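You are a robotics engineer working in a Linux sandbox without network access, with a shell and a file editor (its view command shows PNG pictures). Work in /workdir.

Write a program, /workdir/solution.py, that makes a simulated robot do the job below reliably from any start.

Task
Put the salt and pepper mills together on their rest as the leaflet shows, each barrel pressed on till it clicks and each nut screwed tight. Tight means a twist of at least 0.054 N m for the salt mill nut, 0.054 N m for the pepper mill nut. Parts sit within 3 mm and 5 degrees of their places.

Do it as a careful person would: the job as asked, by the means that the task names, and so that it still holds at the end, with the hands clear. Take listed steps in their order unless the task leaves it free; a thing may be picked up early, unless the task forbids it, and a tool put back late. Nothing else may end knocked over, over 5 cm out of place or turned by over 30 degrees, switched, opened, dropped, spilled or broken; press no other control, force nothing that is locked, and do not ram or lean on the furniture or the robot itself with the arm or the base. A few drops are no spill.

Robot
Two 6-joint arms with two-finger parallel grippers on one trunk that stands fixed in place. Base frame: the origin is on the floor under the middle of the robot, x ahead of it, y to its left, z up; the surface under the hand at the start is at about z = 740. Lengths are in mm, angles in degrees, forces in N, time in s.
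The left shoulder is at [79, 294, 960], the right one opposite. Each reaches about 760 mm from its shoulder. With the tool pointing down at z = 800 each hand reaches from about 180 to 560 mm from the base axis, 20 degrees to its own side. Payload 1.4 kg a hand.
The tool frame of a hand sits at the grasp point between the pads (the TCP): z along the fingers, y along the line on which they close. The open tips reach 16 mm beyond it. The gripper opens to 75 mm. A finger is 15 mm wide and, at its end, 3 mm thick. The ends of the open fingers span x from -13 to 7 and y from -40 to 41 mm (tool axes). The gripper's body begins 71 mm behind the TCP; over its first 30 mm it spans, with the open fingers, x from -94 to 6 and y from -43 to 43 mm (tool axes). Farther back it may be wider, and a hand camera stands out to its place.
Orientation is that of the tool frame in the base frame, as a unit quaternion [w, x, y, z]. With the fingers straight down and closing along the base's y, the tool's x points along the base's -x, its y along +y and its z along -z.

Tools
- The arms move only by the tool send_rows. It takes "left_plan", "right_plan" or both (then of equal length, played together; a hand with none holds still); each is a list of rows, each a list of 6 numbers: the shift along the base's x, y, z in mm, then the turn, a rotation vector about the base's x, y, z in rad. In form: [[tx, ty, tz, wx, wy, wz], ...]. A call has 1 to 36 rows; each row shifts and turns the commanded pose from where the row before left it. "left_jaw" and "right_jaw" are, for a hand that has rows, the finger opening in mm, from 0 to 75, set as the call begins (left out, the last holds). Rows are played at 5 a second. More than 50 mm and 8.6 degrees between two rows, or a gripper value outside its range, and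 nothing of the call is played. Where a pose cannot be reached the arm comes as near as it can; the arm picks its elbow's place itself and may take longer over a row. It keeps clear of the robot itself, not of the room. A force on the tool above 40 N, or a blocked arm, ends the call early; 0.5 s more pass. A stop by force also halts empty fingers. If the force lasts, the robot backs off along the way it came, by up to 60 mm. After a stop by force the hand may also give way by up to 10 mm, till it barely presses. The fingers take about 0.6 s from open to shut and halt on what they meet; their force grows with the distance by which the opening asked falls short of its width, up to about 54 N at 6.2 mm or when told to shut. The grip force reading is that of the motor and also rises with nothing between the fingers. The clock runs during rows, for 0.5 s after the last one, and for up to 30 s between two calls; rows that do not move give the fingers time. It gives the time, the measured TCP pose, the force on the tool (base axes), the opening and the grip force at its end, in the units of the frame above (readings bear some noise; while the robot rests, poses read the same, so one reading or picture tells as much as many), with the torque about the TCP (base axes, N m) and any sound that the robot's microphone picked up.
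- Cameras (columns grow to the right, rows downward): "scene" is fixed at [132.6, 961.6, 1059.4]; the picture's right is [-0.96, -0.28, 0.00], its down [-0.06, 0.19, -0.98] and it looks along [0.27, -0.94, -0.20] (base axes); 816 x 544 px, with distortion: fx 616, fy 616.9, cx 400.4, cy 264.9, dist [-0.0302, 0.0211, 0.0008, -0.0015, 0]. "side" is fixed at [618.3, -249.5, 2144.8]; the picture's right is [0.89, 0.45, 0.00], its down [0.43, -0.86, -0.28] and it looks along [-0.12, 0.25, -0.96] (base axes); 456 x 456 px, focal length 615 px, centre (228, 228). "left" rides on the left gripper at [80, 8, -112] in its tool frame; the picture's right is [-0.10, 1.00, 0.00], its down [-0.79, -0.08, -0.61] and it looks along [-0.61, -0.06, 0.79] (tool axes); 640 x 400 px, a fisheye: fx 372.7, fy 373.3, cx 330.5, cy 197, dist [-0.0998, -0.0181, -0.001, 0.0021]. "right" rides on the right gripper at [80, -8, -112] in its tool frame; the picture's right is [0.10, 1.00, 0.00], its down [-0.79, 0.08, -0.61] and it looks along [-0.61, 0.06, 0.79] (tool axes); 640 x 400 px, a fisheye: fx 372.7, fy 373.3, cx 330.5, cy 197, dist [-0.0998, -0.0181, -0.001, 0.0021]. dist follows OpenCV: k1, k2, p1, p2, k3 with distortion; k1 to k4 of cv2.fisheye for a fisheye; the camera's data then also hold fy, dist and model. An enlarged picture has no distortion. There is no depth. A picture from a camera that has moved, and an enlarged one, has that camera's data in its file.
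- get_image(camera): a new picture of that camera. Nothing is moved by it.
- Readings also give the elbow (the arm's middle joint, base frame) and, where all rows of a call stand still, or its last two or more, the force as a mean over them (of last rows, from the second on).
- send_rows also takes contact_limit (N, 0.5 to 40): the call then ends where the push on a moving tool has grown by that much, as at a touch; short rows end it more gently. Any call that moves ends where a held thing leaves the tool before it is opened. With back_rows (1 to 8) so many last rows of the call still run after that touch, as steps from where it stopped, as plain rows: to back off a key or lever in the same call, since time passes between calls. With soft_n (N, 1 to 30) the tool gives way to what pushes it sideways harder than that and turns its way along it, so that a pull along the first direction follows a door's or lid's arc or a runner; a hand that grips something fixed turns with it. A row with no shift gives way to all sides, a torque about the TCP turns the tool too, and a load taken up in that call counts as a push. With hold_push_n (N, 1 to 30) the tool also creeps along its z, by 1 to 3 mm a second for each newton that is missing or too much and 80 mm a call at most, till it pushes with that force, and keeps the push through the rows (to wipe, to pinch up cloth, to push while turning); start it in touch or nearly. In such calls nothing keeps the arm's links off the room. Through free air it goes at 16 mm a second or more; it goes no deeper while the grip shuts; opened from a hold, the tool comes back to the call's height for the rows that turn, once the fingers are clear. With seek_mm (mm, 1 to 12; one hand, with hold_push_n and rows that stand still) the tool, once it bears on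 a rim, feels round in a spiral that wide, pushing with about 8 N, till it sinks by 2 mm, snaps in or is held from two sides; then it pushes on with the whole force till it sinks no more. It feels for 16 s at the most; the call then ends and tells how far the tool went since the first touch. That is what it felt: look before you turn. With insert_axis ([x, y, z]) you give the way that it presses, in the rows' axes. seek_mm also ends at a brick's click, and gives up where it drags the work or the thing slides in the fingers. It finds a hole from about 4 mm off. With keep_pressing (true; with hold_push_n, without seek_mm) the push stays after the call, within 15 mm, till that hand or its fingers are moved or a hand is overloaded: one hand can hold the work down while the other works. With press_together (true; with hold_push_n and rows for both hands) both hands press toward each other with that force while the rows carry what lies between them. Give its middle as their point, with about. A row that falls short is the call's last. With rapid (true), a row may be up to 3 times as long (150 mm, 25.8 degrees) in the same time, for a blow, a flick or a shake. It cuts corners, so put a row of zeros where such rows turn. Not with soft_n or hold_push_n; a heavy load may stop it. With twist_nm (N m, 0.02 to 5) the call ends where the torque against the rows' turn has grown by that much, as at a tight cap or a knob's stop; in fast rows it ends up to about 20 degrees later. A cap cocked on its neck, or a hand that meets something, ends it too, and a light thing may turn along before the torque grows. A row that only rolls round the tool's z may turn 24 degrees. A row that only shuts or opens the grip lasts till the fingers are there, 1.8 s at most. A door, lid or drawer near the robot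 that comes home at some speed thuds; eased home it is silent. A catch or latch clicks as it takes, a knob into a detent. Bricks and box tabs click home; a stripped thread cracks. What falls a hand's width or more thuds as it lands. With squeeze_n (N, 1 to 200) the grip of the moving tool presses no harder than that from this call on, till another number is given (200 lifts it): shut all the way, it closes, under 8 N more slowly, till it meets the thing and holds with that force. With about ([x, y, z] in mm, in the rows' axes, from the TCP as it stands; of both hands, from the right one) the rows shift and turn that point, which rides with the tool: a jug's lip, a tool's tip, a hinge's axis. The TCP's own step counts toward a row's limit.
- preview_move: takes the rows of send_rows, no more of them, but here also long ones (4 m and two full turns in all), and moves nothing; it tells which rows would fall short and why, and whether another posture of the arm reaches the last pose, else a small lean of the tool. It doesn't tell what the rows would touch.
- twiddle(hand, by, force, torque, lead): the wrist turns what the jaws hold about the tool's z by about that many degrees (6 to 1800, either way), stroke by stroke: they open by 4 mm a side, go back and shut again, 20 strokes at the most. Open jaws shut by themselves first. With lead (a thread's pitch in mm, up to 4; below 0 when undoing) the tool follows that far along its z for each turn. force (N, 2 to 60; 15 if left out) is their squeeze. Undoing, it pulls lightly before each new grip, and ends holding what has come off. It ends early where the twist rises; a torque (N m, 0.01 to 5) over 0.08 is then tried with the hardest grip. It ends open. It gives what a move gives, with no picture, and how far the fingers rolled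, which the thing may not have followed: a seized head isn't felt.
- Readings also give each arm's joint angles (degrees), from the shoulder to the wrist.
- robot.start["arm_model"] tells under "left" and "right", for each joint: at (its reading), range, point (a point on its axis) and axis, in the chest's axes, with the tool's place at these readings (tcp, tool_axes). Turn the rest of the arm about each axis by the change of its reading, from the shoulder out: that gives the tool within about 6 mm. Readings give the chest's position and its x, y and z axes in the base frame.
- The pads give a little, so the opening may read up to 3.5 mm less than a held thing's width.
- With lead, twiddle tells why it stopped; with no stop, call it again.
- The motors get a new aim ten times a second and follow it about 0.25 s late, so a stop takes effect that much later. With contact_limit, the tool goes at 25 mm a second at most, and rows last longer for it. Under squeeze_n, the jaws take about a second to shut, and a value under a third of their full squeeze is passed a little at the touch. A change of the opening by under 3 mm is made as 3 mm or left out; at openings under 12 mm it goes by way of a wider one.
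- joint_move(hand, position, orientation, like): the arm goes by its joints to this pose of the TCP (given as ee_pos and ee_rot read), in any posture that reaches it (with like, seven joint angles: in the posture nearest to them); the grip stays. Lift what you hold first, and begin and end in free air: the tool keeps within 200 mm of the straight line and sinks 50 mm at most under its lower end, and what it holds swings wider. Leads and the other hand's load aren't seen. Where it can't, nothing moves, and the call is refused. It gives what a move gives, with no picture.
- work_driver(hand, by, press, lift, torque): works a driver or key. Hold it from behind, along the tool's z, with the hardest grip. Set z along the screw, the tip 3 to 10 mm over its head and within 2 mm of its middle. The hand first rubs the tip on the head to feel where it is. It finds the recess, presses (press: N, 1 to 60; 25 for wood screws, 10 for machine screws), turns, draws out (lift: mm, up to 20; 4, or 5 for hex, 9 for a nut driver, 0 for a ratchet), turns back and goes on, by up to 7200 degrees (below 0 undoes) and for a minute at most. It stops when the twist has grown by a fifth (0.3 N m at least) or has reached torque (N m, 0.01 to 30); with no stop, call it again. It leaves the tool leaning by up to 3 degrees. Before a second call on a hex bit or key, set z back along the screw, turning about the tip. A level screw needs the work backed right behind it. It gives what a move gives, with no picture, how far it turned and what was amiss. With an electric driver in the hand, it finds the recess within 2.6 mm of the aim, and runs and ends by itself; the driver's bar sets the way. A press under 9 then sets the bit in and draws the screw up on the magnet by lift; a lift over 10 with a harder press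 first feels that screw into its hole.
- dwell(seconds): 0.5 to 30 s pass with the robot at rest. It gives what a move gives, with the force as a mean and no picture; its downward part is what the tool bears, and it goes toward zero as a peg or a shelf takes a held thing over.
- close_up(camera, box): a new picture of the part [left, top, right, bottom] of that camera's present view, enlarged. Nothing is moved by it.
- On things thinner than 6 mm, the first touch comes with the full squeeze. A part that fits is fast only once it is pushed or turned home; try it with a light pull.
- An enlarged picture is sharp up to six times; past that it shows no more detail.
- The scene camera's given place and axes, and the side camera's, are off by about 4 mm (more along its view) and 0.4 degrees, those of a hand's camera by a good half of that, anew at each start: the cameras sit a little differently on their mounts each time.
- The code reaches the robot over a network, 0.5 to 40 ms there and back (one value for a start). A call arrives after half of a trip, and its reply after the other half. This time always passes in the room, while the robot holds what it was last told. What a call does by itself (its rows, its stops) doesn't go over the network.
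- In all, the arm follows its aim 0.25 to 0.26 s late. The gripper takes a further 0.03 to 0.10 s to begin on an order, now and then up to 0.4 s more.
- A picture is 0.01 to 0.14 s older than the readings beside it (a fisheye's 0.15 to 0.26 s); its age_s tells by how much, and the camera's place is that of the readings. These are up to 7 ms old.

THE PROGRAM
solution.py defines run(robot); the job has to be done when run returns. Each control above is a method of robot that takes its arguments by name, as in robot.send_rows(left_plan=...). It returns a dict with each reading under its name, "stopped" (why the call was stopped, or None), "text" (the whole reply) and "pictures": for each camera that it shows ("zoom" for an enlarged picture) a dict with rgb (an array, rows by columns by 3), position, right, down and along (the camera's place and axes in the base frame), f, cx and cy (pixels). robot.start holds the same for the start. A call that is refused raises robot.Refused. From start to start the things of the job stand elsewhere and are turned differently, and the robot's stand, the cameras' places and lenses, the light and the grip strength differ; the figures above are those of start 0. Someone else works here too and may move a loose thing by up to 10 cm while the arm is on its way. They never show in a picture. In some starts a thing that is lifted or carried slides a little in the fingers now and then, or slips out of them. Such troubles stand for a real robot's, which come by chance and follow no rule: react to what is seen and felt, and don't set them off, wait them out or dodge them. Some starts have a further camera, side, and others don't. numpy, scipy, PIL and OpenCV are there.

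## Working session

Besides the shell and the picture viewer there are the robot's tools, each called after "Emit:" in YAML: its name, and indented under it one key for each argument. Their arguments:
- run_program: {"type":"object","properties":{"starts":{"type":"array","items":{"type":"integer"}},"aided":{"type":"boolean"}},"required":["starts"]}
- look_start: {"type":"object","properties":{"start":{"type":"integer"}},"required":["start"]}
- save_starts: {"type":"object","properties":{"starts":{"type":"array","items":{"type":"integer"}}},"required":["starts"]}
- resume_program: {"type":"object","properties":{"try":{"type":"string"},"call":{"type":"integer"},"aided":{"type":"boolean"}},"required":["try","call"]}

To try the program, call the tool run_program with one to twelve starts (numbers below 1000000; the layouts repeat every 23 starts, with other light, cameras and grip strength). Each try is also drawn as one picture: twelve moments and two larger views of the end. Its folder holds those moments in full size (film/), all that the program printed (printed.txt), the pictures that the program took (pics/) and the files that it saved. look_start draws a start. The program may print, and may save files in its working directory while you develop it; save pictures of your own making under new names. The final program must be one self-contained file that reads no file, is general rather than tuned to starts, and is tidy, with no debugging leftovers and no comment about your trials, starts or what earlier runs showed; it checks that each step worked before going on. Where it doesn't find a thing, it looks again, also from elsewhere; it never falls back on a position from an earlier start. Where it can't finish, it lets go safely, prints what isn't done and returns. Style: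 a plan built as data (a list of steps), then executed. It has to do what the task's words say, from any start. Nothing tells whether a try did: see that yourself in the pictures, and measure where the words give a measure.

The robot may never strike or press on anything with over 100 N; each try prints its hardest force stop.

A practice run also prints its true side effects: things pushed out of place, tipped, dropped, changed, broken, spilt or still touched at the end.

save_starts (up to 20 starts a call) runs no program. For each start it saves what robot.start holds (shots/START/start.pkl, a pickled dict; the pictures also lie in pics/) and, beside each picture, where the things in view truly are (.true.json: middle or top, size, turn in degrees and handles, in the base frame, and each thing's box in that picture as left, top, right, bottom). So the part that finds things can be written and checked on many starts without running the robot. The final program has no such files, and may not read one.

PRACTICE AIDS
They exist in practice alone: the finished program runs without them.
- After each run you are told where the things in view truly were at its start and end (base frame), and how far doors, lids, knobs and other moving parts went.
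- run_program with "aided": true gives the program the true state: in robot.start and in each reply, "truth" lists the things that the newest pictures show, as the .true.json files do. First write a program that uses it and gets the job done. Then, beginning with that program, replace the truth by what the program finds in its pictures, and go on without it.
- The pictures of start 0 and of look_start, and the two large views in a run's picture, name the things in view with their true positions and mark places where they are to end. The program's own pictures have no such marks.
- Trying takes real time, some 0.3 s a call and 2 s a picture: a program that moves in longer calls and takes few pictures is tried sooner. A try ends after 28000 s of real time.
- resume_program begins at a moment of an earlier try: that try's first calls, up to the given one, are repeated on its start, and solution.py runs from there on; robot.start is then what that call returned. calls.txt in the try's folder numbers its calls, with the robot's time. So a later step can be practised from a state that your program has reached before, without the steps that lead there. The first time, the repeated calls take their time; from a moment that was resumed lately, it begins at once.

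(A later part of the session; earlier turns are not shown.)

```bash
cd /workdir; cat m/c_vision.py m/d_belief.py
```

```text
from b_shapes import *


# ---------------------------------------------------------------- pictures and model fitting

FINGER_HULLS = [Hull([(x, y, z) for x, z, thick in outline for y in (0, thick)]) for outline in (
    ((5.5, 15, 2.8), (-6.5, 14, 2.8), (6.5, -14, 7), (-27, -14, 5)),
    ((6.5, -14, 7), (-27, -14, 5), (6, -55, 24), (6, -71, 24), (-70, -58, 20), (-70, -71, 24)))]
PALM_HULL = Hull(box_corners((-94, -45, -101), (6, 45, -70)))
Fit = namedtuple('Fit', 'pose support points surprise information pull')


def hand_hides(eye, points, opening, grow):
    """Which points the hand hides from the eye, all in tool axes."""
    hidden = PALM_HULL.hides(eye, points, grow)
    for mirror, hull in itertools.product(([1, 1, 1], [1, -1, 1]), FINGER_HULLS):
        hidden |= hull.hides(eye * mirror - [0, opening / 2, 0], points * mirror - [0, opening / 2, 0], grow)
    return hidden


def thinned(edges, count):
    return pick_edges(edges, np.linspace(0, len(edges.points) - 1, count).astype(int))


def sample(image, pixels):
    flat = pixels.reshape(-1, 2).astype(np.float32)
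    grid = np.resize(flat, (len(flat) // 1024 + 1, 1024, 2))
    values = cv2.remap(image, grid, None, cv2.INTER_LINEAR, borderMode=cv2.BORDER_REPLICATE)
    return values.reshape(-1, image.shape[2])[:len(flat)].reshape(pixels.shape[:-1] + (-1,))


class View:
    """An enlarged picture, with its edges as a field of doubled angles at several scales."""

    def __init__(self, picture):
        self.rgb = picture['rgb']
        self.f, self.centre = picture['f'], np.array([picture['cx'], picture['cy']]) - 0.5
        self.size = np.array(self.rgb.shape[1::-1])
        self.image = cv2.GaussianBlur((self.rgb.astype(np.float32) / 255 + 0.01) ** 0.7, (0, 0), 0.8)
        gx, gy = (cv2.Sobel(self.image, -1, *order, scale=1 / 8) for order in ((1, 0), (0, 1)))
        doubled = np.dstack([(gx * gx - gy * gy).sum(2), 2 * (gx * gy).sum(2)])
        power = np.hypot(doubled[..., 0], doubled[..., 1])
        self.floor = max(0.009, 3.5 * np.sqrt(np.percentile(power[::4, ::4], 35)))
        self.contrast = np.sqrt(power)
        crest = cv2.Canny((gx * 8000).astype(np.int16), (gy * 8000).astype(np.int16), 16, 16, L2gradient=True) > 0
        self.fields = {'crest': doubled * (crest / (power + self.floor ** 2))[..., None].astype(np.float32)}

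    def field(self, level):
        if level not in self.fields:
            pooled = cv2.resize(self.fields['crest'], None, fx=0.5 ** level, fy=0.5 ** level, interpolation=cv2.INTER_AREA)
            pooled = cv2.GaussianBlur(pooled, (0, 0), 0.9) * np.float32(2.4 * 2 ** level)
            self.fields[level] = pooled / np.maximum(np.hypot(pooled[..., :1], pooled[..., 1:]), 1)
        return self.fields[level]

    def project(self, points):
        return points[..., :2] / np.maximum(points[..., 2:], 1) * self.f + self.centre

    def rays(self, pixels):
        return np.concatenate([(pixels - self.centre) / self.f, np.ones(pixels.shape[:-1] + (1,))], -1)

    def holds(self, pixels, margin=4):
        return ((pixels > margin) & (pixels < self.size - 1 - margin)).all(-1)

    def agreement(self, edges, level):
        """How well the picture bears out each edge sample (camera axes), from 0 to 1, and its pixel."""
        P, T = edges
        pixels = self.project(P)
        tx, ty = T[..., 0] * P[..., 2] - P[..., 0] * T[..., 2], T[..., 1] * P[..., 2] - P[..., 1] * T[..., 2]
        seen = sample(self.field(level), (pixels + 0.5) * 0.5 ** level - 0.5)
        along = np.maximum((seen[..., 0] * (ty * ty - tx * tx) - seen[..., 1] * 2 * tx * ty) / (tx * tx + ty * ty + 1e-9), 0)
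        return along ** 2 / (np.hypot(seen[..., 0], seen[..., 1]) + 1e-3), pixels

    def relief(self, edges):
        """How much a short piece round each edge sample stands out, from 0 to 1, and its stroke in the picture."""
        piece = self.project(edges.points[..., None, :] + edges.tangents[..., None, :] * np.linspace(-0.9, 0.9, 4)[:, None])
        stroke = piece[..., -1, :] - piece[..., 0, :]
        a, b = (sample(self.image, piece + unit(stroke)[..., None, ::-1] * [side, -side]).mean(-2) for side in (1.3, -1.3))
        contrast = np.linalg.norm(a - b, axis=-1) / (np.linalg.norm(a + b, axis=-1) / 2 + 0.3)
        return contrast / (contrast + 0.08), stroke

    def match(self, edges, reach):
        """The nearest edge across each sample: its weight, its offset in pixels, and the sample's plane."""
        P, T = edges
        pixels, plane = self.project(P), unit(np.cross(T, P))
        normal = unit(plane[:, :2])
        tangent = normal[:, ::-1] * [1, -1]
        offsets = np.arange(-int(reach) - 3, int(reach) + 4)
        strip = sample(self.image, pixels[:, None, None] + offsets[:, None, None] * normal[:, None, None]
                       + np.array([-1.5, 0, 1.5])[:, None] * tangent[:, None, None])
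        across = ((strip[:, 2:] - strip[:, :-2]).mean(2) ** 2).sum(-1) / 4
        along = ((strip[:, 1:-1, 2] - strip[:, 1:-1, 0]) ** 2).sum(-1) / 9
        quality = across / (across + self.floor ** 2 + 6 * along)
        slope = np.sqrt(across)
        peak = (slope[:, 1:-1] >= slope[:, :-2]) & (slope[:, 1:-1] > slope[:, 2:])
        merit = peak * quality[:, 1:-1] * slope[:, 1:-1] ** 0.3 * np.exp(-0.5 * (offsets[2:-2] / (0.6 * reach)) ** 2)
        i, j = np.arange(len(P)), merit.argmax(1)
        a, b, c = slope[i, j], slope[i, j + 1], slope[i, j + 2]
        offset = offsets[j + 2] + np.clip(0.5 * (a - c) / np.minimum(a - 2 * b + c, -1e-9), -0.5, 0.5)
        return (merit[i, j] > 0) * quality[i, j + 1] * self.holds(pixels), offset, plane


def normal_motion(view, T, edges, plane):
    """Pixels that each edge sample (in the thing's axes) moves across itself for a twist of the thing."""
    pixels_a_mm = view.f / carry(T, edges.points)[:, 2] / np.linalg.norm(plane[:, :2], axis=1)
    own = plane @ T[:3, :3]
    return np.c_[own, np.cross(edges.points, own)] * pixels_a_mm[:, None]


def twisted(T, twists):
    out = shift(*twists[:, :3].T)
    out[:, :3, :3] = Rotation.from_rotvec(twists[:, 3:]).as_matrix()
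    return T @ out


def best_apart(places, scores, gap, count):
    """Indices of the best scores whose places keep at least the gap between them."""
    chosen, free = [], np.ones(len(scores), bool)
    while free.any() and len(chosen) < count:
        chosen.append(np.where(free, scores, -np.inf).argmax())
        free &= np.abs(places - places[chosen[-1]]).max(1) > gap
    return chosen


def search(view, T, root, edges):
    """Likely poses within a Gaussian prior about T; the columns of root are its axes."""
    seen = moved_edges(T, edges)
    motion = normal_motion(view, T, edges, unit(np.cross(seen.tangents, seen.points))) @ root
    _, spread, axes = np.linalg.svd(motion / np.sqrt(len(motion)), full_matrices=False)
    spread, basis = np.maximum(spread, 1e-3), root @ axes.T
    level = 1
    while level < 5 and np.prod(2 * np.floor(3.5 * spread / 2 ** level) + 1) > 4000:
        level += 1
    places, reach = np.zeros((1, 6)), 3.5 * spread
    for level in range(level, 0, -1):
        steps = np.minimum(np.floor(reach / 2 ** level), 20)
        places = (places[:, None] + grid(*(np.arange(-n, n + 1) * 2 ** level for n in steps))).reshape(-1, 6)
        odds = ((places / spread) ** 2).sum(1)
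        places, odds = places[odds < 20], odds[odds < 20]
        agreement, pixels = view.agreement(moved_edges(twisted(T, places / spread @ basis.T), thinned(edges, 100)), level)
        scores = (agreement * view.holds(pixels)).mean(1) - 0.008 * odds
        places = places[best_apart(places, scores, 1.5 * 2 ** level, 5 if level > 1 else 3)]
        reach = np.minimum(3.5 * spread, 2 ** (level - 1))
    return twisted(T, places / spread @ basis.T)


def refine(view, T, prior, root, edges_at):
    """Gauss-Newton on the edges from the pose T, held to the Gaussian prior."""
    for step, reach in enumerate((4, 4, 3, 2.5, 2, 2)):
        if step in (0, 3):
            edges = edges_at(T)
        if len(edges.points) < 12:
            return None
        weight, offset, plane = view.match(moved_edges(T, edges), reach)
        motion = normal_motion(view, T, edges, plane)
        support = (weight / (1 + (offset / 1.2) ** 4)).mean()
        weight = weight / (1 + (2.5 * offset / reach) ** 2) ** 2 / 0.7 ** 2
        information = motion.T @ (motion * weight[:, None])
        off = to_twist(inverse(prior) @ T)
        pull = motion.T @ (weight * offset) + information @ off
        sigmas = np.linalg.solve(root.T @ information @ root + np.eye(6), root.T @ pull)
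        T = prior @ from_twist(root @ sigmas)
    return Fit(T, support, edges.points, sigmas @ sigmas, information, pull)


def fit(view, prior, covariance, edges_at):
    """The best pose of a thing in camera axes, given a prior and its visible edges for any pose."""
    values, vectors = np.linalg.eigh(covariance)
    root = vectors * np.sqrt(np.maximum(values, 1e-12))
    edges = edges_at(prior)
    if len(edges.points) < 12:
        return None
    fits = [refine(view, T, prior, root, edges_at) for T in search(view, prior, root, edges)]
    return max(filter(None, fits), key=lambda found: found.support - 0.008 * found.surprise, default=None)


class Template:
    """A shape's edges from every direction, to try many poses at once."""

    def __init__(self, shape):
        self.shape = shape
        angles = np.arange(0, 181, 5) * DEG if shape.round else [0.0]
        views = [thinned(shape.edges(shape.centre + 400 * np.array([np.sin(a), 0, np.cos(a)])), 120) for a in angles]
        self.edges = Edges(*(np.array(field, np.float32) for field in zip(*views)))

    def scores(self, view, open_view, poses, level, every):
        """The mean agreement for each pose in camera axes; what the picture cannot show counts a little."""
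        which = np.zeros(len(poses), int)
        if self.shape.round:
            eye = unit(inverse(poses)[:, :3, 3] - self.shape.centre)
            which = np.round(np.arccos(eye[:, 2]) / (5 * DEG)).astype(int)
            poses = poses @ spin(2, np.arctan2(eye[:, 1], eye[:, 0]))
        edges = Edges(*(field[:, every // 2::every][which] for field in self.edges))
        agreement, pixels = view.agreement(moved_edges(poses.astype(np.float32), edges), level)
        cells = np.clip(pixels / 8, 0, np.array(open_view.shape[::-1]) - 1).astype(int)
        return np.where(view.holds(pixels) & open_view[cells[..., 1], cells[..., 0]], agreement, 0.15).mean(1)


def detect(view, camera, open_view, template, resting, spots, floor, count):
    """The best (score, pose) for a shape that lies on the table as resting says.

    spots(step) gives the places to try and floor(places) their heights; open_view marks the 8 px cells that show the table.
    """
    shape, from_base = template.shape, inverse(camera)
    size = np.ptp(shape.corners, axis=0)
    period = shape.period if not shape.round else 2 * np.pi * (abs(resting[2, 2]) < 0.5)
    anywhere = spots(20)
    if not len(anywhere):
        return []
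    pixels_a_mm = view.f / np.percentile(carry(from_base, np.c_[anywhere, np.full(len(anywhere), TABLE)])[:, 2], 30)
    level = int(np.clip(np.log2(pixels_a_mm * np.sort(size)[1] / 6), 1, 4))
    step = 1.2 * 2 ** level / pixels_a_mm
    turns = max(1, round(period * size.max() / 2.5 / step))
    turn_step = period / turns
    places = spots(step)
    places = np.c_[np.repeat(places, turns, 0), np.tile(np.arange(turns) * turn_step, len(places))]

    def poses(at):
        return shift(at[:, 0], at[:, 1], floor(at)) @ spin(2, at[:, 2]) @ resting

    def rate(at, level, every):
        return np.concatenate([template.scores(view, open_view, from_base @ poses(part), level, every)
                               for part in np.array_split(at, len(at) // 8000 + 1)])

    if not len(places):
        return []
    places = places[np.argsort(-rate(places, level, 6))[:1500]]
    places = places[best_apart(places / [step, step, turn_step + 1e-9], rate(places, level, 2), 1.5, 6 * count)]
    around = grid([-1, 0, 1], [-1, 0, 1], [-1, 0, 1] if period else [0])
    for _ in range(level + 1):
        step, turn_step, level = step / 2, turn_step / 2, max(level - 1, 1)
        trials = places[:, None] + around * [step, step, turn_step]
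        scores = rate(trials.reshape(-1, 3), level, 1).reshape(len(places), -1)
        places, scores = trials[np.arange(len(places)), scores.argmax(1)], scores.max(1)
    return [(scores[i], poses(places)[i]) for i in best_apart(places[:, :2], scores, size.min() / 2, count)]
from c_vision import *


# ---------------------------------------------------------------- what is believed about arms and things

def spread(x, y, z, roll_deg, pitch_deg, yaw_deg):
    """The covariance of a twist with these standard deviations."""
    return np.diag(np.square([x, y, z, roll_deg * DEG, pitch_deg * DEG, yaw_deg * DEG]))


def turned(T, covariance):
    """A twist's covariance, taken from the frame T to the frame that T is given in."""
    return adjoint(T) @ covariance @ adjoint(T).T


class Belief:
    """A Kalman filter over the errors of the arms, the cameras and the things' poses."""

    def __init__(self):
        self.covariance = np.zeros((0, 0))
        self.members = []

    def enrol(self, member, covariance):
        first = len(self.covariance)
        self.covariance = block_diag(self.covariance, covariance)
        self.members.append(member)
        return slice(first, len(self.covariance))

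    def rows(self, columns):
        return np.eye(len(self.covariance))[columns]

    def replace(self, columns, rows, noise=0.0):
        """The errors in these columns become rows @ (all errors), plus noise."""
        self.covariance[columns] = rows @ self.covariance
        self.covariance[:, columns] = self.covariance @ rows.T
        self.covariance[columns, columns] += noise

    def update(self, H, information, pull):
        """Takes in a measurement of H @ (all errors), given in information form."""
        PH = self.covariance @ H.T
        gain = PH @ np.linalg.inv(np.eye(len(H)) + information @ H @ PH)
        P = self.covariance - gain @ information @ PH.T
        self.covariance = (P + P.T) / 2
        change = gain @ pull
        for member in self.members:
            member.correct(change[member.columns])


class Frame:
    """A pose on a parent frame (None is the room), known up to a small twist in its own axes."""

    def __init__(self, belief, parent, local, covariance):
        self.belief, self.parent, self.local = belief, parent, local
        self.columns = belief.enrol(self, covariance)

    @property
    def pose(self):
        return self.parent.pose @ self.local if self.parent else self.local

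    def sensitivity(self):
        """The twist of this frame that each of the filter's errors causes."""
        own = self.belief.rows(self.columns)
        return own + adjoint(inverse(self.local)) @ self.parent.sensitivity() if self.parent else own

    def seen_from(self, other):
        """The pose in the other frame, and its sensitivity."""
        if other is None:
            return self.pose, self.sensitivity()
        T = inverse(other.pose) @ self.pose
        return T, self.sensitivity() - adjoint(inverse(T)) @ other.sensitivity()

    def correct(self, twist):
        self.local = self.local @ from_twist(twist)

    def reset(self, parent, local, covariance):
        self.parent, self.local = parent, local
        self.belief.replace(self.columns, 0 * self.belief.rows(self.columns), covariance)

    def hang_on(self, parent):
        self.local, rows = self.seen_from(parent)
        self.parent = parent
        self.belief.replace(self.columns, rows)

    def loosen(self, covariance):
        self.belief.covariance[self.columns, self.columns] += covariance

    def confine(self, other, point, axis, value, deviation):
        """Takes in that a point of this frame has the given coordinate in the other frame."""
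        T, rows = self.seen_from(other)
        along = T[axis, :3]
        miss = value - along @ point - T[axis, 3]
        self.belief.update(np.r_[along, np.cross(point, along)][None] @ rows, np.eye(1) / deviation ** 2, [miss / deviation ** 2])


class Hand:
    """Where a hand truly is, given its joint readings.

    The errors are a twist of the arm's stand and, for each joint, an offset, a flex for each N m of load,
    a play, and a drift that takes up the remainder and changes as the arm moves.
    """
    parent = None
    USUAL = np.array([[0, 0, -3, 0, -0.4, 0], [0] * 6, [0, 0.03, 0.05, 0.45, 1, 0.5], [0.13, 0, 0, 0, 0, 0], [0] * 6])
    UNSURE = np.array([[9, 6, 4, 0.5, 0.5, 0.6], [0.3, 0.5, 0.5, 1.7, 1.7, 2.5], [0.01, 0.04, 0.05, 0.3, 0.4, 0.5],
                       [0.05, 0.02, 0.02, 0.03, 0.05, 0.05], [0.07, 0.04, 0.05, 0.12, 0.12, 0.15]])
    UNITS = np.where(np.arange(30).reshape(5, 6) < 3, 1, DEG)

    def __init__(self, belief, side, q):
        self.belief, self.side, self.q = belief, side, q
        self.errors, self.slack = self.USUAL * self.UNITS, np.zeros(6)
        self.columns = belief.enrol(self, np.diag((self.UNSURE * self.UNITS).ravel() ** 2))
        self.pose = self.at(q)

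    def correct(self, change):
        self.errors = self.errors + change.reshape(5, 6)
        self.pose = self.at(self.q)

    def stand(self):
        pivot = shift(*shoulder(self.side))
        return pivot @ from_twist(self.errors[0]) @ inverse(pivot)

    def causes(self, q):
        return np.array([np.ones(6), gravity_torques(self.side, q), -self.slack, np.ones(6)])

    def bend(self, q):
        return (self.errors[1:] * self.causes(q)).sum(0)

    def at(self, q):
        return self.stand() @ forward(self.side, q + self.bend(q))

    def readings_for(self, T):
        """The joint readings at which the hand truly has each pose, and the room that they leave."""
        true, room = joints_for(self.side, inverse(self.stand()) @ T)
        q = true - self.bend(true if true.ndim == 1 else self.q)
        return q, np.minimum(room, np.minimum(q - JOINT_LOW, JOINT_HIGH - q).min(-1))

    def sensitivity(self):
        twists = joint_twists(self.side, self.q + self.bend(self.q))
        blocks = [adjoint(shift(*shoulder(self.side)))] + [twists * cause for cause in self.causes(self.q)]
        return adjoint(inverse(self.pose) @ self.stand()) @ np.hstack(blocks) @ self.belief.rows(self.columns)

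    def follow(self, path):
        """Takes in that the joints went along this path."""
        start = self.q
        for q in path:
            self.slack, self.q = np.clip(self.slack + (q - self.q) / (0.13 * DEG), -1, 1), q
        kept = np.exp(-0.01 - np.linalg.norm(self.q - start) / (25 * DEG))
        self.errors[4] *= kept
        self.drift(kept, 1 - kept ** 2)
        self.pose = self.at(self.q)

    def drift(self, kept, added):
        """Keeps a part of the drift's error, and adds so many times its usual variance."""
        columns = slice(self.columns.stop - 6, self.columns.stop)
        self.belief.replace(columns, kept * self.belief.rows(columns), added * np.diag((self.UNSURE[4] * DEG) ** 2))


def camera_mount(side):
    m = SIDES[side]
    return shift(79.5, -7.9 * m, -112.5) @ spin(2, -0.1 * m) @ spin(1, -37.7 * DEG) @ spin(2, np.pi / 2)


def joint_readings(side, reply):
    """The joint angles, sharpened by the pose that is read beside them."""
    q = np.delete(reply[f'{side}_joint angles'], 2) * DEG
    rotation = Rotation.from_quat(np.roll(reply[f'{side}_ee_rot'], -1)).as_matrix()
    miss = step_between(forward(side, q), pose(reply[f'{side}_ee_pos'], rotation))
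    weights = np.repeat([1 / 0.12, 1 / 0.0008], 3)
    system = np.r_[jacobian(side, q) * weights[:, None], np.eye(6) / 0.0006]
    return q + np.linalg.lstsq(system, np.r_[miss * weights, np.zeros(6)], rcond=None)[0]


def step_between(A, B):
    """The shift and the turn from A to B, in base axes."""
    return np.r_[B[:3, 3] - A[:3, 3], Rotation.from_matrix(B[:3, :3] @ A[:3, :3].T).as_rotvec()]


def model_error(T, points):
    """How far a fit to these edge samples can be off because the shape is not exact."""
    centre = points.mean(0)
    size = max(4.0, np.sqrt(((points - centre) ** 2).sum(1).mean()))
    depth = (inverse(T)[:3, 3] - centre) * 0.08 / size
    return turned(shift(*centre), block_diag(0.1 ** 2 * np.eye(3) + np.outer(depth, depth), (0.15 / size) ** 2 * np.eye(3)))
```

```bash
cd /workdir; cat m/e_arm.py; cat m/f_scene.py | head -150
```

```text
from d_belief import *


# ---------------------------------------------------------------- one arm: its moves and its pictures

GRIP_POINT = np.array([-1.0, 0, 8])
WIDE_BOX = [180, 0, 480, 300]


def parking(side):
    return shift(250, -370 * SIDES[side], 990) @ tool_turn(0, 0)


def joint_path(side, corners):
    """How far along a path through these joint angles each of them lies, and a function that gives the angles at any distance."""
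    dense = np.concatenate([np.linspace(a, b, 12, endpoint=False) for a, b in itertools.pairwise(corners)] + [corners[-1:]])
    T = forward(side, dense)
    moves = np.linalg.norm(np.diff(T[:, :3, 3], axis=0), axis=1)
    turns = Rotation.from_matrix(T[1:, :3, :3] @ np.swapaxes(T[:-1, :3, :3], 1, 2)).magnitude()
    along = np.r_[0, np.cumsum(np.maximum(moves, 330 * np.maximum(turns, np.abs(np.diff(dense, axis=0)).max(1))) + 1e-6)]
    return along[::12], lambda marks: np.transpose([np.interp(marks, along, joint) for joint in dense.T])


def crowded_ends(length, count):
    """Distances from 0 to the length that lie closest together at both ends."""
    return length * (1 - np.cos(np.linspace(0, np.pi, count))) / 2


def paced(side, corners, pace):
    """Rows of joint angles along a path through the corners. They keep to the pace at each corner, and change it gently."""
    along, angles_at = joint_path(side, corners)
    marks = crowded_ends(along[-1], 150)
    limits = np.r_[0, np.interp(marks[1:-1], along, np.broadcast_to(pace, len(along))), 0]
    speeds = np.sqrt((limits ** 2 + 0.65 * np.max(pace) * np.abs(marks[:, None] - marks)).min(1))
    times = np.r_[0, np.cumsum(2 * np.diff(marks) / (speeds[1:] + speeds[:-1]))]
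    return angles_at(np.interp(np.linspace(0, times[-1], max(3, int(times[-1]) + 2))[1:], times, marks))


class Arm:
    """An arm is sent to its aim (joint angles) plus a trim, which makes up for its sag and friction.

    Its stations are the poses that it will take, which the other arm has to keep clear of.
    """

    def __init__(self, robot, belief, side):
        self.robot, self.side, self.reply, self.other = robot, side, robot.start, None
        self.hand = Hand(belief, side, joint_readings(side, robot.start))
        self.aim, self.trim, self.sent = self.hand.q, np.zeros(6), forward(side, self.hand.q)
        self.lens = robot.start['pictures'][side]
        self.eye = carry(inverse(self.sent), self.lens['position'][None])
        mount = pose(self.eye[0], camera_mount(side)[:3, :3])
        self.camera = Frame(belief, self.hand, mount, spread(2.3, 2.3, 2.3, 0.3, 0.3, 0.3))
        self.held, self.jaw, self.clicked = None, 75.0, False
        self.stations, self.parked = [parking(side)], False

    @property
    def opening(self):
        return self.reply[f'{self.side}_opening']

    @property
    def wrench(self):
        force = self.reply.get(f'{self.side}_mean force', self.reply[f'{self.side}_force'])
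        return np.r_[force, 1000 * np.array(self.reply[f'{self.side}_moment'])]

    @contextmanager
    def stationed(self, poses):
        self.stations = poses
        try:
            yield
        finally:
            self.stations = [parking(self.side)]

    def read(self, reply):
        """Takes in the readings of an arm that was at rest, or was stopped."""
        self.reply, q = reply, joint_readings(self.side, reply)
        if np.abs(q - self.hand.q).max() > 0.04 * DEG:
            self.hand.follow([q])

    def play(self, path, jaw=None, **options):
        """Plays joint angles, one row each, and takes in the readings."""
        if jaw is not None:
            self.jaw = options[f'{self.side}_jaw'] = float(np.clip(jaw, 0, 75))
        for part in np.array_split(np.array(path), (len(path) + 35) // 36):
            poses = [self.sent, *forward(self.side, part + self.trim)]
            rows = [step_between(a, b).round(6).tolist() for a, b in itertools.pairwise(poses)]
            self.reply = self.robot.send_rows(**{f'{self.side}_plan': rows}, **options)
            self.aim, self.sent, self.parked = part[-1], poses[-1], False
            self.clicked |= bool(re.search('heard.*(click|snap)', self.reply['text']))
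            self.other.read(self.reply)
            if self.reply['stopped'] or 'out of reach' in self.reply['text']:
                self.fell_short()
            else:
                self.hand.follow(part - part[-1] + joint_readings(self.side, self.reply))

    def fell_short(self):
        """After a move that ended early, the pose that is read becomes the commanded one. Only a small shortfall is no trouble."""
        side, reply = self.side, self.reply
        self.read(reply)
        short = step_between(self.sent, forward(side, self.hand.q))
        self.aim, self.trim, self.sent = self.hand.q, np.zeros(6), forward(side, self.hand.q)
        if reply['stopped']:
            raise (Slip if 'left the tool' in reply['stopped'] else Trouble)(f"the {side} arm was stopped: {reply['stopped']}")
        position, orientation, like = (np.array(reply[f'{side}_{name}']).tolist() for name in ('ee_pos', 'ee_rot', 'joint angles'))
        with suppress(self.robot.Refused):
            self.read(self.robot.joint_move(hand=side, position=position, orientation=orientation, like=like))
        if np.linalg.norm(short[:3]) > 8 or np.linalg.norm(short[3:]) > 4 * DEG:
            raise Trouble(f'a pose was out of the reach of the {side} arm')

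    def hold(self, rows, **options):
        self.play([self.aim] * rows, **options)

    def open(self, jaw):
        for _ in range(3):
            with suppress(Slip):
                self.hold(3, jaw=jaw)
            if self.opening > self.jaw - 5:
                return
        raise Trouble(f'the fingers of the {self.side} hand do not open')

    def relax(self, still=0, **options):
        """Takes all push off the hand where it is."""
        self.drop_trim()
        self.move([self.hand.q], 20, still, **options)

    def shut(self, squeeze):
        self.relax(4, jaw=0, squeeze_n=squeeze)

    def has(self, part):
        """Whether the fingers are as far apart as they are round this part."""
        return max(PARTS[part.kind].width - 8, 2.5) < self.opening < 2 * max(part.shape.bands)[0] + 2

    def rebase(self, part=0.8, wanted=None):
        """Trims by a part of the lag behind the aim, or behind the wanted angles; the next move makes up for it."""
        trim = np.clip(self.trim + part * ((self.aim if wanted is None else wanted) - self.hand.q), -2 * DEG, 2 * DEG)
        self.trim, self.aim = trim, self.aim + self.trim - trim

    def drop_trim(self):
        self.aim, self.trim = self.aim + self.trim, np.zeros(6)

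    def reaches(self, T):
        return self.hand.readings_for(T)[1] > 2 * DEG

    def joints(self, T, push=0.0, point=GRIP_POINT):
        """The joint angles to ask for so that the hand has the pose while it pushes straight down at the point."""
        q, room = self.hand.readings_for(T)
        if room < 0:
            raise Trouble(f'a pose is beyond the reach of the {self.side} arm')
        return q - push * rises(self.side, q, point) / STIFFNESS if push else q

    def move(self, corners, pace=32, still=2, **options):
        """Goes through the corners. Pictures are a little late, so the last rows stand still."""
        self.play([*paced(self.side, np.array([self.aim, *corners]), pace), *[corners[-1]] * still], **options)

    def glide(self, T, pace=12, **options):
        """Moves the hand along a straight line."""
        start = self.hand.pose
        count = int(np.linalg.norm(T[:3, 3] - start[:3, 3]) / 15) + 1
        self.move([self.joints(between(start, T, (k + 1) / count)) for k in range(count)], pace, 1, **options)

    def miss(self, T, point=GRIP_POINT):
        """How far a point of the hand is from where the pose would put it."""
        return (carry(self.hand.pose, point[None]) - carry(T, point[None]))[0]

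    def settle(self, T, point=GRIP_POINT, tolerance=1.1):
        """Works the hand onto a pose in free air, against the friction of its joints. It gives up where it rests on something."""
        for _ in range(5):
            if np.linalg.norm(self.miss(T, point)) < tolerance or self.wrench[2] > 4:
                return
            self.rebase()
            self.play([self.joints(T)])

    def picture(self, points=None):
        """An enlarged picture that holds the points, or a wide one. An outstretched arm is slow to come to rest."""
        if self.hand.q[2] < 36 * DEG:
            self.hold(2)
        box = WIDE_BOX
        if points is not None:
            seen = carry(inverse(self.camera.pose), points)
            flat = np.clip(seen[:, :2] / np.maximum(seen[:, 2:], 10), (-0.9, -0.6), (0.9, 0.4))
            half = max(0.55 * np.ptp(flat, axis=0).max(), 50 / max(seen[:, 2].mean(), 100), 0.15)
            middle = (flat.min(0) + flat.max(0)) / 2
            middle[1] = max(middle[1], half - 0.62)
            lens = self.lens
            K = np.array([[lens['f'], 0, lens['cx']], [0, lens['fy'], lens['cy']], [0, 0, 1]])
            corners = cv2.fisheye.distortPoints((middle + half * grid([-1, 1], [-1, 1]))[None], K, lens['dist'])[0]
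            box = [corners[:2, 0].mean(), corners[::2, 1].mean(), corners[2:, 0].mean(), corners[1::2, 1].mean()]
            box = np.clip(np.round(box), 0, [640, 400] * 2).astype(int).tolist()
        for _ in range(2):
            picture = self.robot.close_up(camera=self.side, box=box)['pictures']['zoom']
            if np.linalg.norm(carry(forward(self.side, self.hand.q), self.eye) - picture['position']) < 2:
                break
            self.hold(2)
        return View(picture)
from e_arm import *


# ---------------------------------------------------------------- the things on the table

TEMPLATES = {kind: Template(shape) for kind, shape in SHAPES.items() if kind != 'fingers'}
TABLE_CELLS = grid(np.arange(180, 840, 10.0), np.arange(-640, 641, 10.0), [TABLE])
KEY_STEP = 0.5 * DEG
BARE = 0.035
HIDDEN, GONE, THERE, MOVED = range(4)
COUNTS = {'holder': 1, **{kind: 2 for kind in PARTS}}
USUAL_RESTINGS = [(kind, SHAPES[kind].restings[kind == 'barrel']) for kind in COUNTS if kind != 'shaft']
LIKELY = {'rest': 0.6, 'holder': 0.62, 'barrel': 0.5}
WARMTH = {'shaft': 3, 'ring': 4}
Sighting = namedtuple('Sighting', 'kind pose support evidence')


def lying(T, shift_mm, turn_deg):
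    """The covariance, in its own axes, of a thing that rests on the table in about this pose."""
    level = inverse(T) @ shift(*T[:3, 3])
    turn_deg *= 1 if tilt(T) > 0.1 else 0.5
    return turned(level, spread(shift_mm, shift_mm, 0.2, 0.15, 0.15, turn_deg))


class Thing(Frame):
    """A thing with its pose. Its doubt is how it may have been displaced since it was last seen."""

    def __init__(self, belief):
        super().__init__(belief, None, np.eye(4), np.zeros((6, 6)))
        self.tones = []

    def become(self, kind, parent, local, covariance, doubt):
        self.kind, self.shape, self.doubt = kind, SHAPES[kind], doubt
        self.reset(parent, local, covariance)
        self.supports = []
        self.forget_key()

    def forget_key(self):
        self.votes, self.key_felt = np.zeros(round((self.shape.key_period or KEY_STEP) / KEY_STEP)), False

    @property
    def key(self):
        """The angle of its slots, lugs or square in its own axes."""
        return self.votes.argmax() * KEY_STEP

    def feel_key(self, direction):
        """Takes in that a flat of the thing faces in this direction."""
        x, y, _ = direction @ self.pose[:3, :3]
        self.votes = 1.0 * (np.arange(len(self.votes)) == round(np.arctan2(y, x) / KEY_STEP) % len(self.votes))
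        self.key_felt = True

    @property
    def tone(self):
        tones, weights = np.transpose([(0, 1e-6), *self.tones])
        return np.average(tones, weights=weights)

    @property
    def keyed_pose(self):
        return self.pose @ spin(2, self.key)

    @property
    def centre(self):
        return carry(self.pose, self.shape.centre[None])[0]

    @property
    def corners(self):
        return carry(self.pose, self.shape.corners)

    def edges(self, T):
        return self.shape.edges(inverse(T)[:3, 3], self.key if self.votes.any() else None)


class Scene:
    """All things found so far, and the looking that finds and follows them."""

    def __init__(self, belief, arms):
        self.belief, self.arms = belief, arms
        self.things, self.lost, self.decoys, self.spare = [], [], [], Thing(self.belief)
        self.busy, self.sorting = np.full(len(TABLE_CELLS), np.inf), True

    def of_kind(self, kind):
        return [thing for thing in self.things if thing.kind == kind]

    def add(self, kind, parent, local, covariance, doubt):
        """A thing of this kind has been found: one that was lost, or else a new one."""
        thing = next((thing for thing in self.lost if thing.kind == kind), None) or Thing(self.belief)
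        if thing in self.lost:
            self.lost.remove(thing)
        thing.become(kind, parent, local, covariance, doubt)
        self.things.append(thing)
        return thing

    def lose(self, thing):
        """The thing is no longer where it was last seen."""
        thing.hang_on(None)
        self.things.remove(thing)
        self.lost.append(thing)

    def unhidden(self, arm, view, thing):
        """A function that keeps those of a thing's edges that neither a hand nor another thing hides."""
        to_camera = inverse(arm.camera.pose)
        hands = [(other, inverse(to_camera @ other.hand.pose)) for other in self.arms if thing.kind != 'fingers'
                 and (other is arm or np.linalg.norm(other.hand.pose[:3, 3] - thing.centre) < 200)]
        sight = unit(thing.centre - arm.camera.pose[:3, 3])
        others = [(other.shape, inverse(to_camera @ other.pose)) for other in self.things if other is not thing
                  and np.linalg.norm(np.cross(other.centre - thing.centre, sight))
                  < np.linalg.norm(other.shape.corners[-1] - other.shape.centre) + np.linalg.norm(thing.shape.corners[-1] - thing.shape.centre)]

        def keep(T, edges):
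            seen = carry(T, edges.points)
            shown = view.holds(view.project(seen))
            for other, back in hands:
                shown &= ~hand_hides(back[:3, 3], carry(back, seen), other.opening, 0.7 if other is arm else 1.2)
            for shape, back in others:
                if shown.any():
                    shown[shown] = ~shape.hides(back[:3, 3], carry(back, seen[shown]))
            return pick_edges(edges, shown)

        return keep

    def measure(self, arm, view, thing, doubt=0.0, least_shown=0.0):
        """The fit of a thing in the view, or None if too little of it shows."""
        T, H = thing.seen_from(arm.camera)
        if not view.holds(view.project(carry(T, thing.shape.skin))).any():
            return None
        keep, whole = self.unhidden(arm, view, thing), thing.edges(T)
        points = keep(T, whole).points
        if len(points) < max(25, least_shown * len(whole.points)):
            return None
        covariance = H @ self.belief.covariance @ H.T + model_error(T, points) + doubt
        return fit(view, T, covariance, lambda T: keep(T, thing.edges(T)))

    def observe(self, arm, view, thing, least_shown=0.15, doubt=1):
        """Takes in what the view shows of a thing, and tells whether it is HIDDEN, GONE, THERE or MOVED a little.

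        doubt scales how far from its believed pose the thing is also looked for.
        """
        found = self.measure(arm, view, thing, 0.0, least_shown)
        if found is None:
            return HIDDEN
        displaced = self.measure(arm, view, thing, doubt ** 2 * thing.doubt) if doubt else None
        moved = displaced is not None and displaced.support > found.support + (0.07 if found.surprise < 20 else -0.03)
        found = displaced if moved else found
        thing.supports.append(found.support)
        note('observe', arm, view, thing, found, moved)
        if found.support < (0.33 + 0.05 * doubt if moved else 0.28):
            return GONE
        if moved:
            thing.loosen(doubt ** 2 * thing.doubt)
        softened = np.linalg.inv(np.eye(6) + found.information @ model_error(found.pose, found.points))
```

```bash
cd /workdir; sed -n 151,400p m/f_scene.py
```

```text
        self.belief.update(thing.seen_from(arm.camera)[1], softened @ found.information, softened @ found.pull)
        if thing.shape.round and self.sorting and found.support > 0.4:
            self.read_tone(arm, view, thing)
        if thing.shape.key_period and not thing.key_felt:
            self.read_key(arm, view, thing, found.pose)
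        return MOVED if moved else THERE

    def read_key(self, arm, view, thing, T):
        """Votes on the angle of a thing's key.

        An edge counts as much as a turn would move it across itself, and a view as much as it has one clear answer.
        """
        keep, eye, votes = self.unhidden(arm, view, thing), inverse(T)[:3, 3], np.zeros(len(thing.votes))
        near, pixels_a_mm = T @ spin(2, np.arange(-6, 6) * KEY_STEP), view.f / T[2, 3]
        for k in range(6, len(votes), 12):
            edges = keep(T, thing.shape.key_edges(eye, k * KEY_STEP))
            if len(edges.points):
                relief, stroke = view.relief(moved_edges(near, edges))
                way = unit(view.project(carry(near @ spin(2, 0.01), edges.points)) - view.project(carry(near, edges.points)))
                weight = np.linalg.norm(stroke, axis=-1) / pixels_a_mm * (1 - (way * unit(stroke)).sum(-1) ** 2)
                votes[k - 6:k + 6] = (relief * weight).sum(1) / (weight.sum(1) + 10)
        votes = gaussian_filter1d(votes, 1.2, mode='wrap') - gaussian_filter1d(votes, 16, mode='wrap')
        rival = np.roll(votes, -votes.argmax())[16:-16].max() / max(votes.max(), 1e-6)
        clear = np.clip(2 * (1 - rival), 0.1, 1)
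        thing.votes = (1 - 0.3 * clear) * thing.votes + clear * np.maximum(votes, 0) * min(1, pixels_a_mm / 6) ** 2
        note('key', view, thing, T, 100 * votes)

    def read_tone(self, arm, view, thing):
        """Notes how pale the thing's wall is beside what it stands on, which is high for the salt mill's parts.

        Its ceramic burrs are warmer in hue than the steel ones, its other parts cooler than wood and brass.
        """
        T = inverse(arm.camera.pose) @ thing.pose
        wall, facing = thing.shape.wall(inverse(T)[:3, 3])
        shown = self.unhidden(arm, view, thing)(T, wall).points
        floor = carry(thing.parent.pose, thing.parent.shape.corners)[:, 2].max() if thing.parent else TABLE
        radius = np.linalg.norm((carry(thing.pose, thing.shape.skin) - thing.centre)[:, :2], axis=1).max()
        around = carry(inverse(arm.camera.pose), arc((*thing.centre[:2], floor), radius + 11, 2.0).points)
        around = around[view.holds(view.project(around))]
        if len(shown) > 20 and len(around) > 20:
            red, green, blue = np.transpose([np.median(sample(view.image, view.project(X)), axis=0) for X in (carry(T, shown), around)])
            own, beside = np.log(green) + WARMTH.get(thing.kind, -6) * (red - blue) / (red + blue)
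            thing.tones.append((own - beside, facing ** 2 * len(shown) / len(wall.points) * min(view.f / T[2, 3], 4)))

    def look(self, arms, *things, frame=None, doubt=1):
        """Takes a close picture of the things with each arm, and tells for each thing whether it is HIDDEN, GONE or THERE.

        Where one picture moves a thing, the pictures before it are taken in once more.
        """
        frame = np.concatenate([thing.corners for thing in things]) if frame is None else frame
        views, answers = [(arm, arm.picture(frame)) for arm in arms], []
        for (arm, view), rest in itertools.product(views, set(self.of_kind('rest')) - set(things)):
            self.observe(arm, view, rest, doubt=min(doubt, 1))
        for thing in things:
            seen = []
            for k, (arm, view) in enumerate(views):
                seen.append(self.observe(arm, view, thing, doubt=doubt))
                for earlier in views[:k] if seen[-1] == MOVED else []:
                    self.observe(*earlier, thing, doubt=0)
            answers.append(min(max(seen), THERE))
        return answers

    def see_fingers(self, arm):
        """Places the camera on its hand by where it sees the open fingers."""
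        self.spare.become('fingers', arm.hand, np.eye(4), spread(0.1, 0.1, 0.1, 0.05, 0.05, 0.05), 0.0)
        self.observe(arm, arm.picture(self.spare.corners), self.spare)

    def sightings(self, arm, view, restings, near=None):
        """What the view seems to show besides the known things, best first."""
        camera, mount, found = arm.camera.pose, arm.camera.local, []
        cells = grid(*(np.arange(4.0, size, 8) for size in view.size[::-1]))[:, ::-1]
        open_view = ~hand_hides(mount[:3, 3], carry(mount, 300 * view.rays(cells)), arm.opening, 3).reshape(view.size[1] // 8, -1)
        low, high = (TABLE_CELLS[0], TABLE_CELLS[-1]) if near is None else (near - 30, near + 30)

        def spots(step):
            places = grid(np.arange(low[0], high[0], step), np.arange(low[1], high[1], step), [TABLE + 10])
            seen = carry(inverse(camera), places)
            pixels = view.project(seen)
            shown = view.holds(pixels, 10) & (seen[:, 2] < 600)
            columns, rows = (pixels[shown] // 8).astype(int).T
            return places[shown][open_view[rows, columns], :2]

        for kind, resting in restings:
            for score, T in detect(view, camera, open_view, TEMPLATES[kind], resting, spots, self.floor, 5 if near is None else 2):
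                self.spare.become(kind, None, T, lying(T, 1.5, 2), 0.0)
                if score > 0.33 and not self.explained(self.spare.centre, camera[:3, 3]):
                    good = self.measure(arm, view, self.spare, 0.0, 0.65)
                    if good and good.support > 0.36:
                        length = np.sqrt(len(good.points) * getattr(self.spare.shape, 'step', 2.0))
                        found.append(Sighting(kind, camera @ good.pose, good.support, (good.support - 0.25) * length))
        return sorted(found, key=lambda sighting: -sighting.evidence)

    def explained(self, point, eye):
        """Whether a known thing is at the point or in front of it."""
        ray = point + unit(eye - point) * np.arange(0, 200, 4.0)[:, None]
        return any(thing.shape.distance(carry(inverse(thing.pose), ray)).min() < 2 for thing in self.things + self.decoys)

    def scan(self, arm, restings, least=0.0):
        """Looks from where the arm is for things that lie in one of these ways, and adds those that fit at least so well."""
        view, kinds = arm.picture(), {kind for kind, _ in restings}
        rivals = restings + [usual for usual in USUAL_RESTINGS if usual[0] not in kinds and 'rest' not in kinds]
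        for thing in sorted(self.things, key=lambda thing: -len(thing.shape.skin)):
            self.observe(arm, view, thing, 0.6, doubt=int(not thing.shape.round))
        self.map_table(arm, view)
        tried = []
        for hint in self.sightings(arm, view, restings):
            shape = SHAPES[hint.kind]
            centre = carry(hint.pose, shape.centre[None])[0]
            if hint.support < LIKELY.get(hint.kind, 0.42) or self.explained(centre, arm.camera.pose[:3, 3]) \
                    or any(np.linalg.norm(centre - other) < 15 for other in tried):
                continue
            tried.append(centre)
            close = arm.picture(carry(hint.pose, shape.corners))
            best = self.sightings(arm, close, rivals, centre)
            note('inspect', hint, best, close)
            on_print = not self.sorting and self.busy[cdist(TABLE_CELLS, [centre]).argmin()] > BARE
            if best and best[0].kind in kinds and best[0].support > max(least, 0.65 * on_print, LIKELY.get(best[0].kind, 0.42)):
                T = self.laid(best[0].kind, best[0].pose)
                thing = self.add(best[0].kind, None, T, lying(T, 6, 3), lying(T, 8, 6))
                self.observe(arm, close, thing)
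                if thing.kind == 'holder':
                    self.find_shafts(arm, thing)
                if least:
                    return

    def floor(self, places):
        """The height of what a thing at each place would lie on: the table or, if it has fallen there, the rest or the holder."""
        heights = np.full(len(places), TABLE)
        for block in [] if self.sorting else self.of_kind('rest') + self.of_kind('holder'):
            inside = block.shape.distance(carry(inverse(block.pose), np.c_[places[:, :2], np.full(len(places), TABLE + 5)])) < 0
            heights[inside] = TABLE + block.shape.corners[-1, 2]
        return heights

    def laid(self, kind, T):
        """The pose nearest to T in which a thing of this kind lies at rest."""
        shape = SHAPES[kind]
        resting = min(shape.restings, key=lambda R: abs(tilt(R) - tilt(T)))
        centre = carry(T, shape.centre[None])[0]
        bearing = np.arctan2(T[1, 2], T[0, 2]) if abs(resting[2, 2]) < 0.999 else heading(T @ inverse(resting))
        level = shift(*centre[:2], self.floor(centre[None])[0]) @ spin(2, bearing) @ resting
        return level @ spin(2, heading(inverse(level) @ T))

    def find_shafts(self, arm, holder):
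        """Looks into both sockets of the holder."""
        self.things = [thing for thing in self.things if thing.parent is not holder]
        for x in (-32, 32):
            shaft = self.add('shaft', holder, shift(x, 0, 13), spread(0.5, 0.5, 0.3, 1, 1, 0), spread(1, 1, 1, 2, 2, 0))
            self.observe(arm, arm.picture(shaft.corners), shaft)
        for shaft in sorted(self.of_kind('shaft'), key=lambda shaft: np.inf if shaft.parent is not holder else sum(shaft.supports))[:-2]:
            self.things.remove(shaft)

    def map_table(self, arm, view):
        """Keeps, for each cell of the table, the least contrast that any view showed round it."""
        seen, mount = carry(inverse(arm.camera.pose), TABLE_CELLS), arm.camera.local
        pixels = view.project(seen)
        shown = view.holds(pixels, 12) & (seen[:, 2] < 600) & ~hand_hides(mount[:3, 3], carry(mount, seen), arm.opening, 6)
        contrast = cv2.dilate(cv2.blur(view.contrast, (3, 3)), np.ones((21, 21), np.uint8))
        columns, rows = pixels[shown].astype(int).T
        self.busy[shown] = np.minimum(self.busy[shown], contrast[rows, columns])
```

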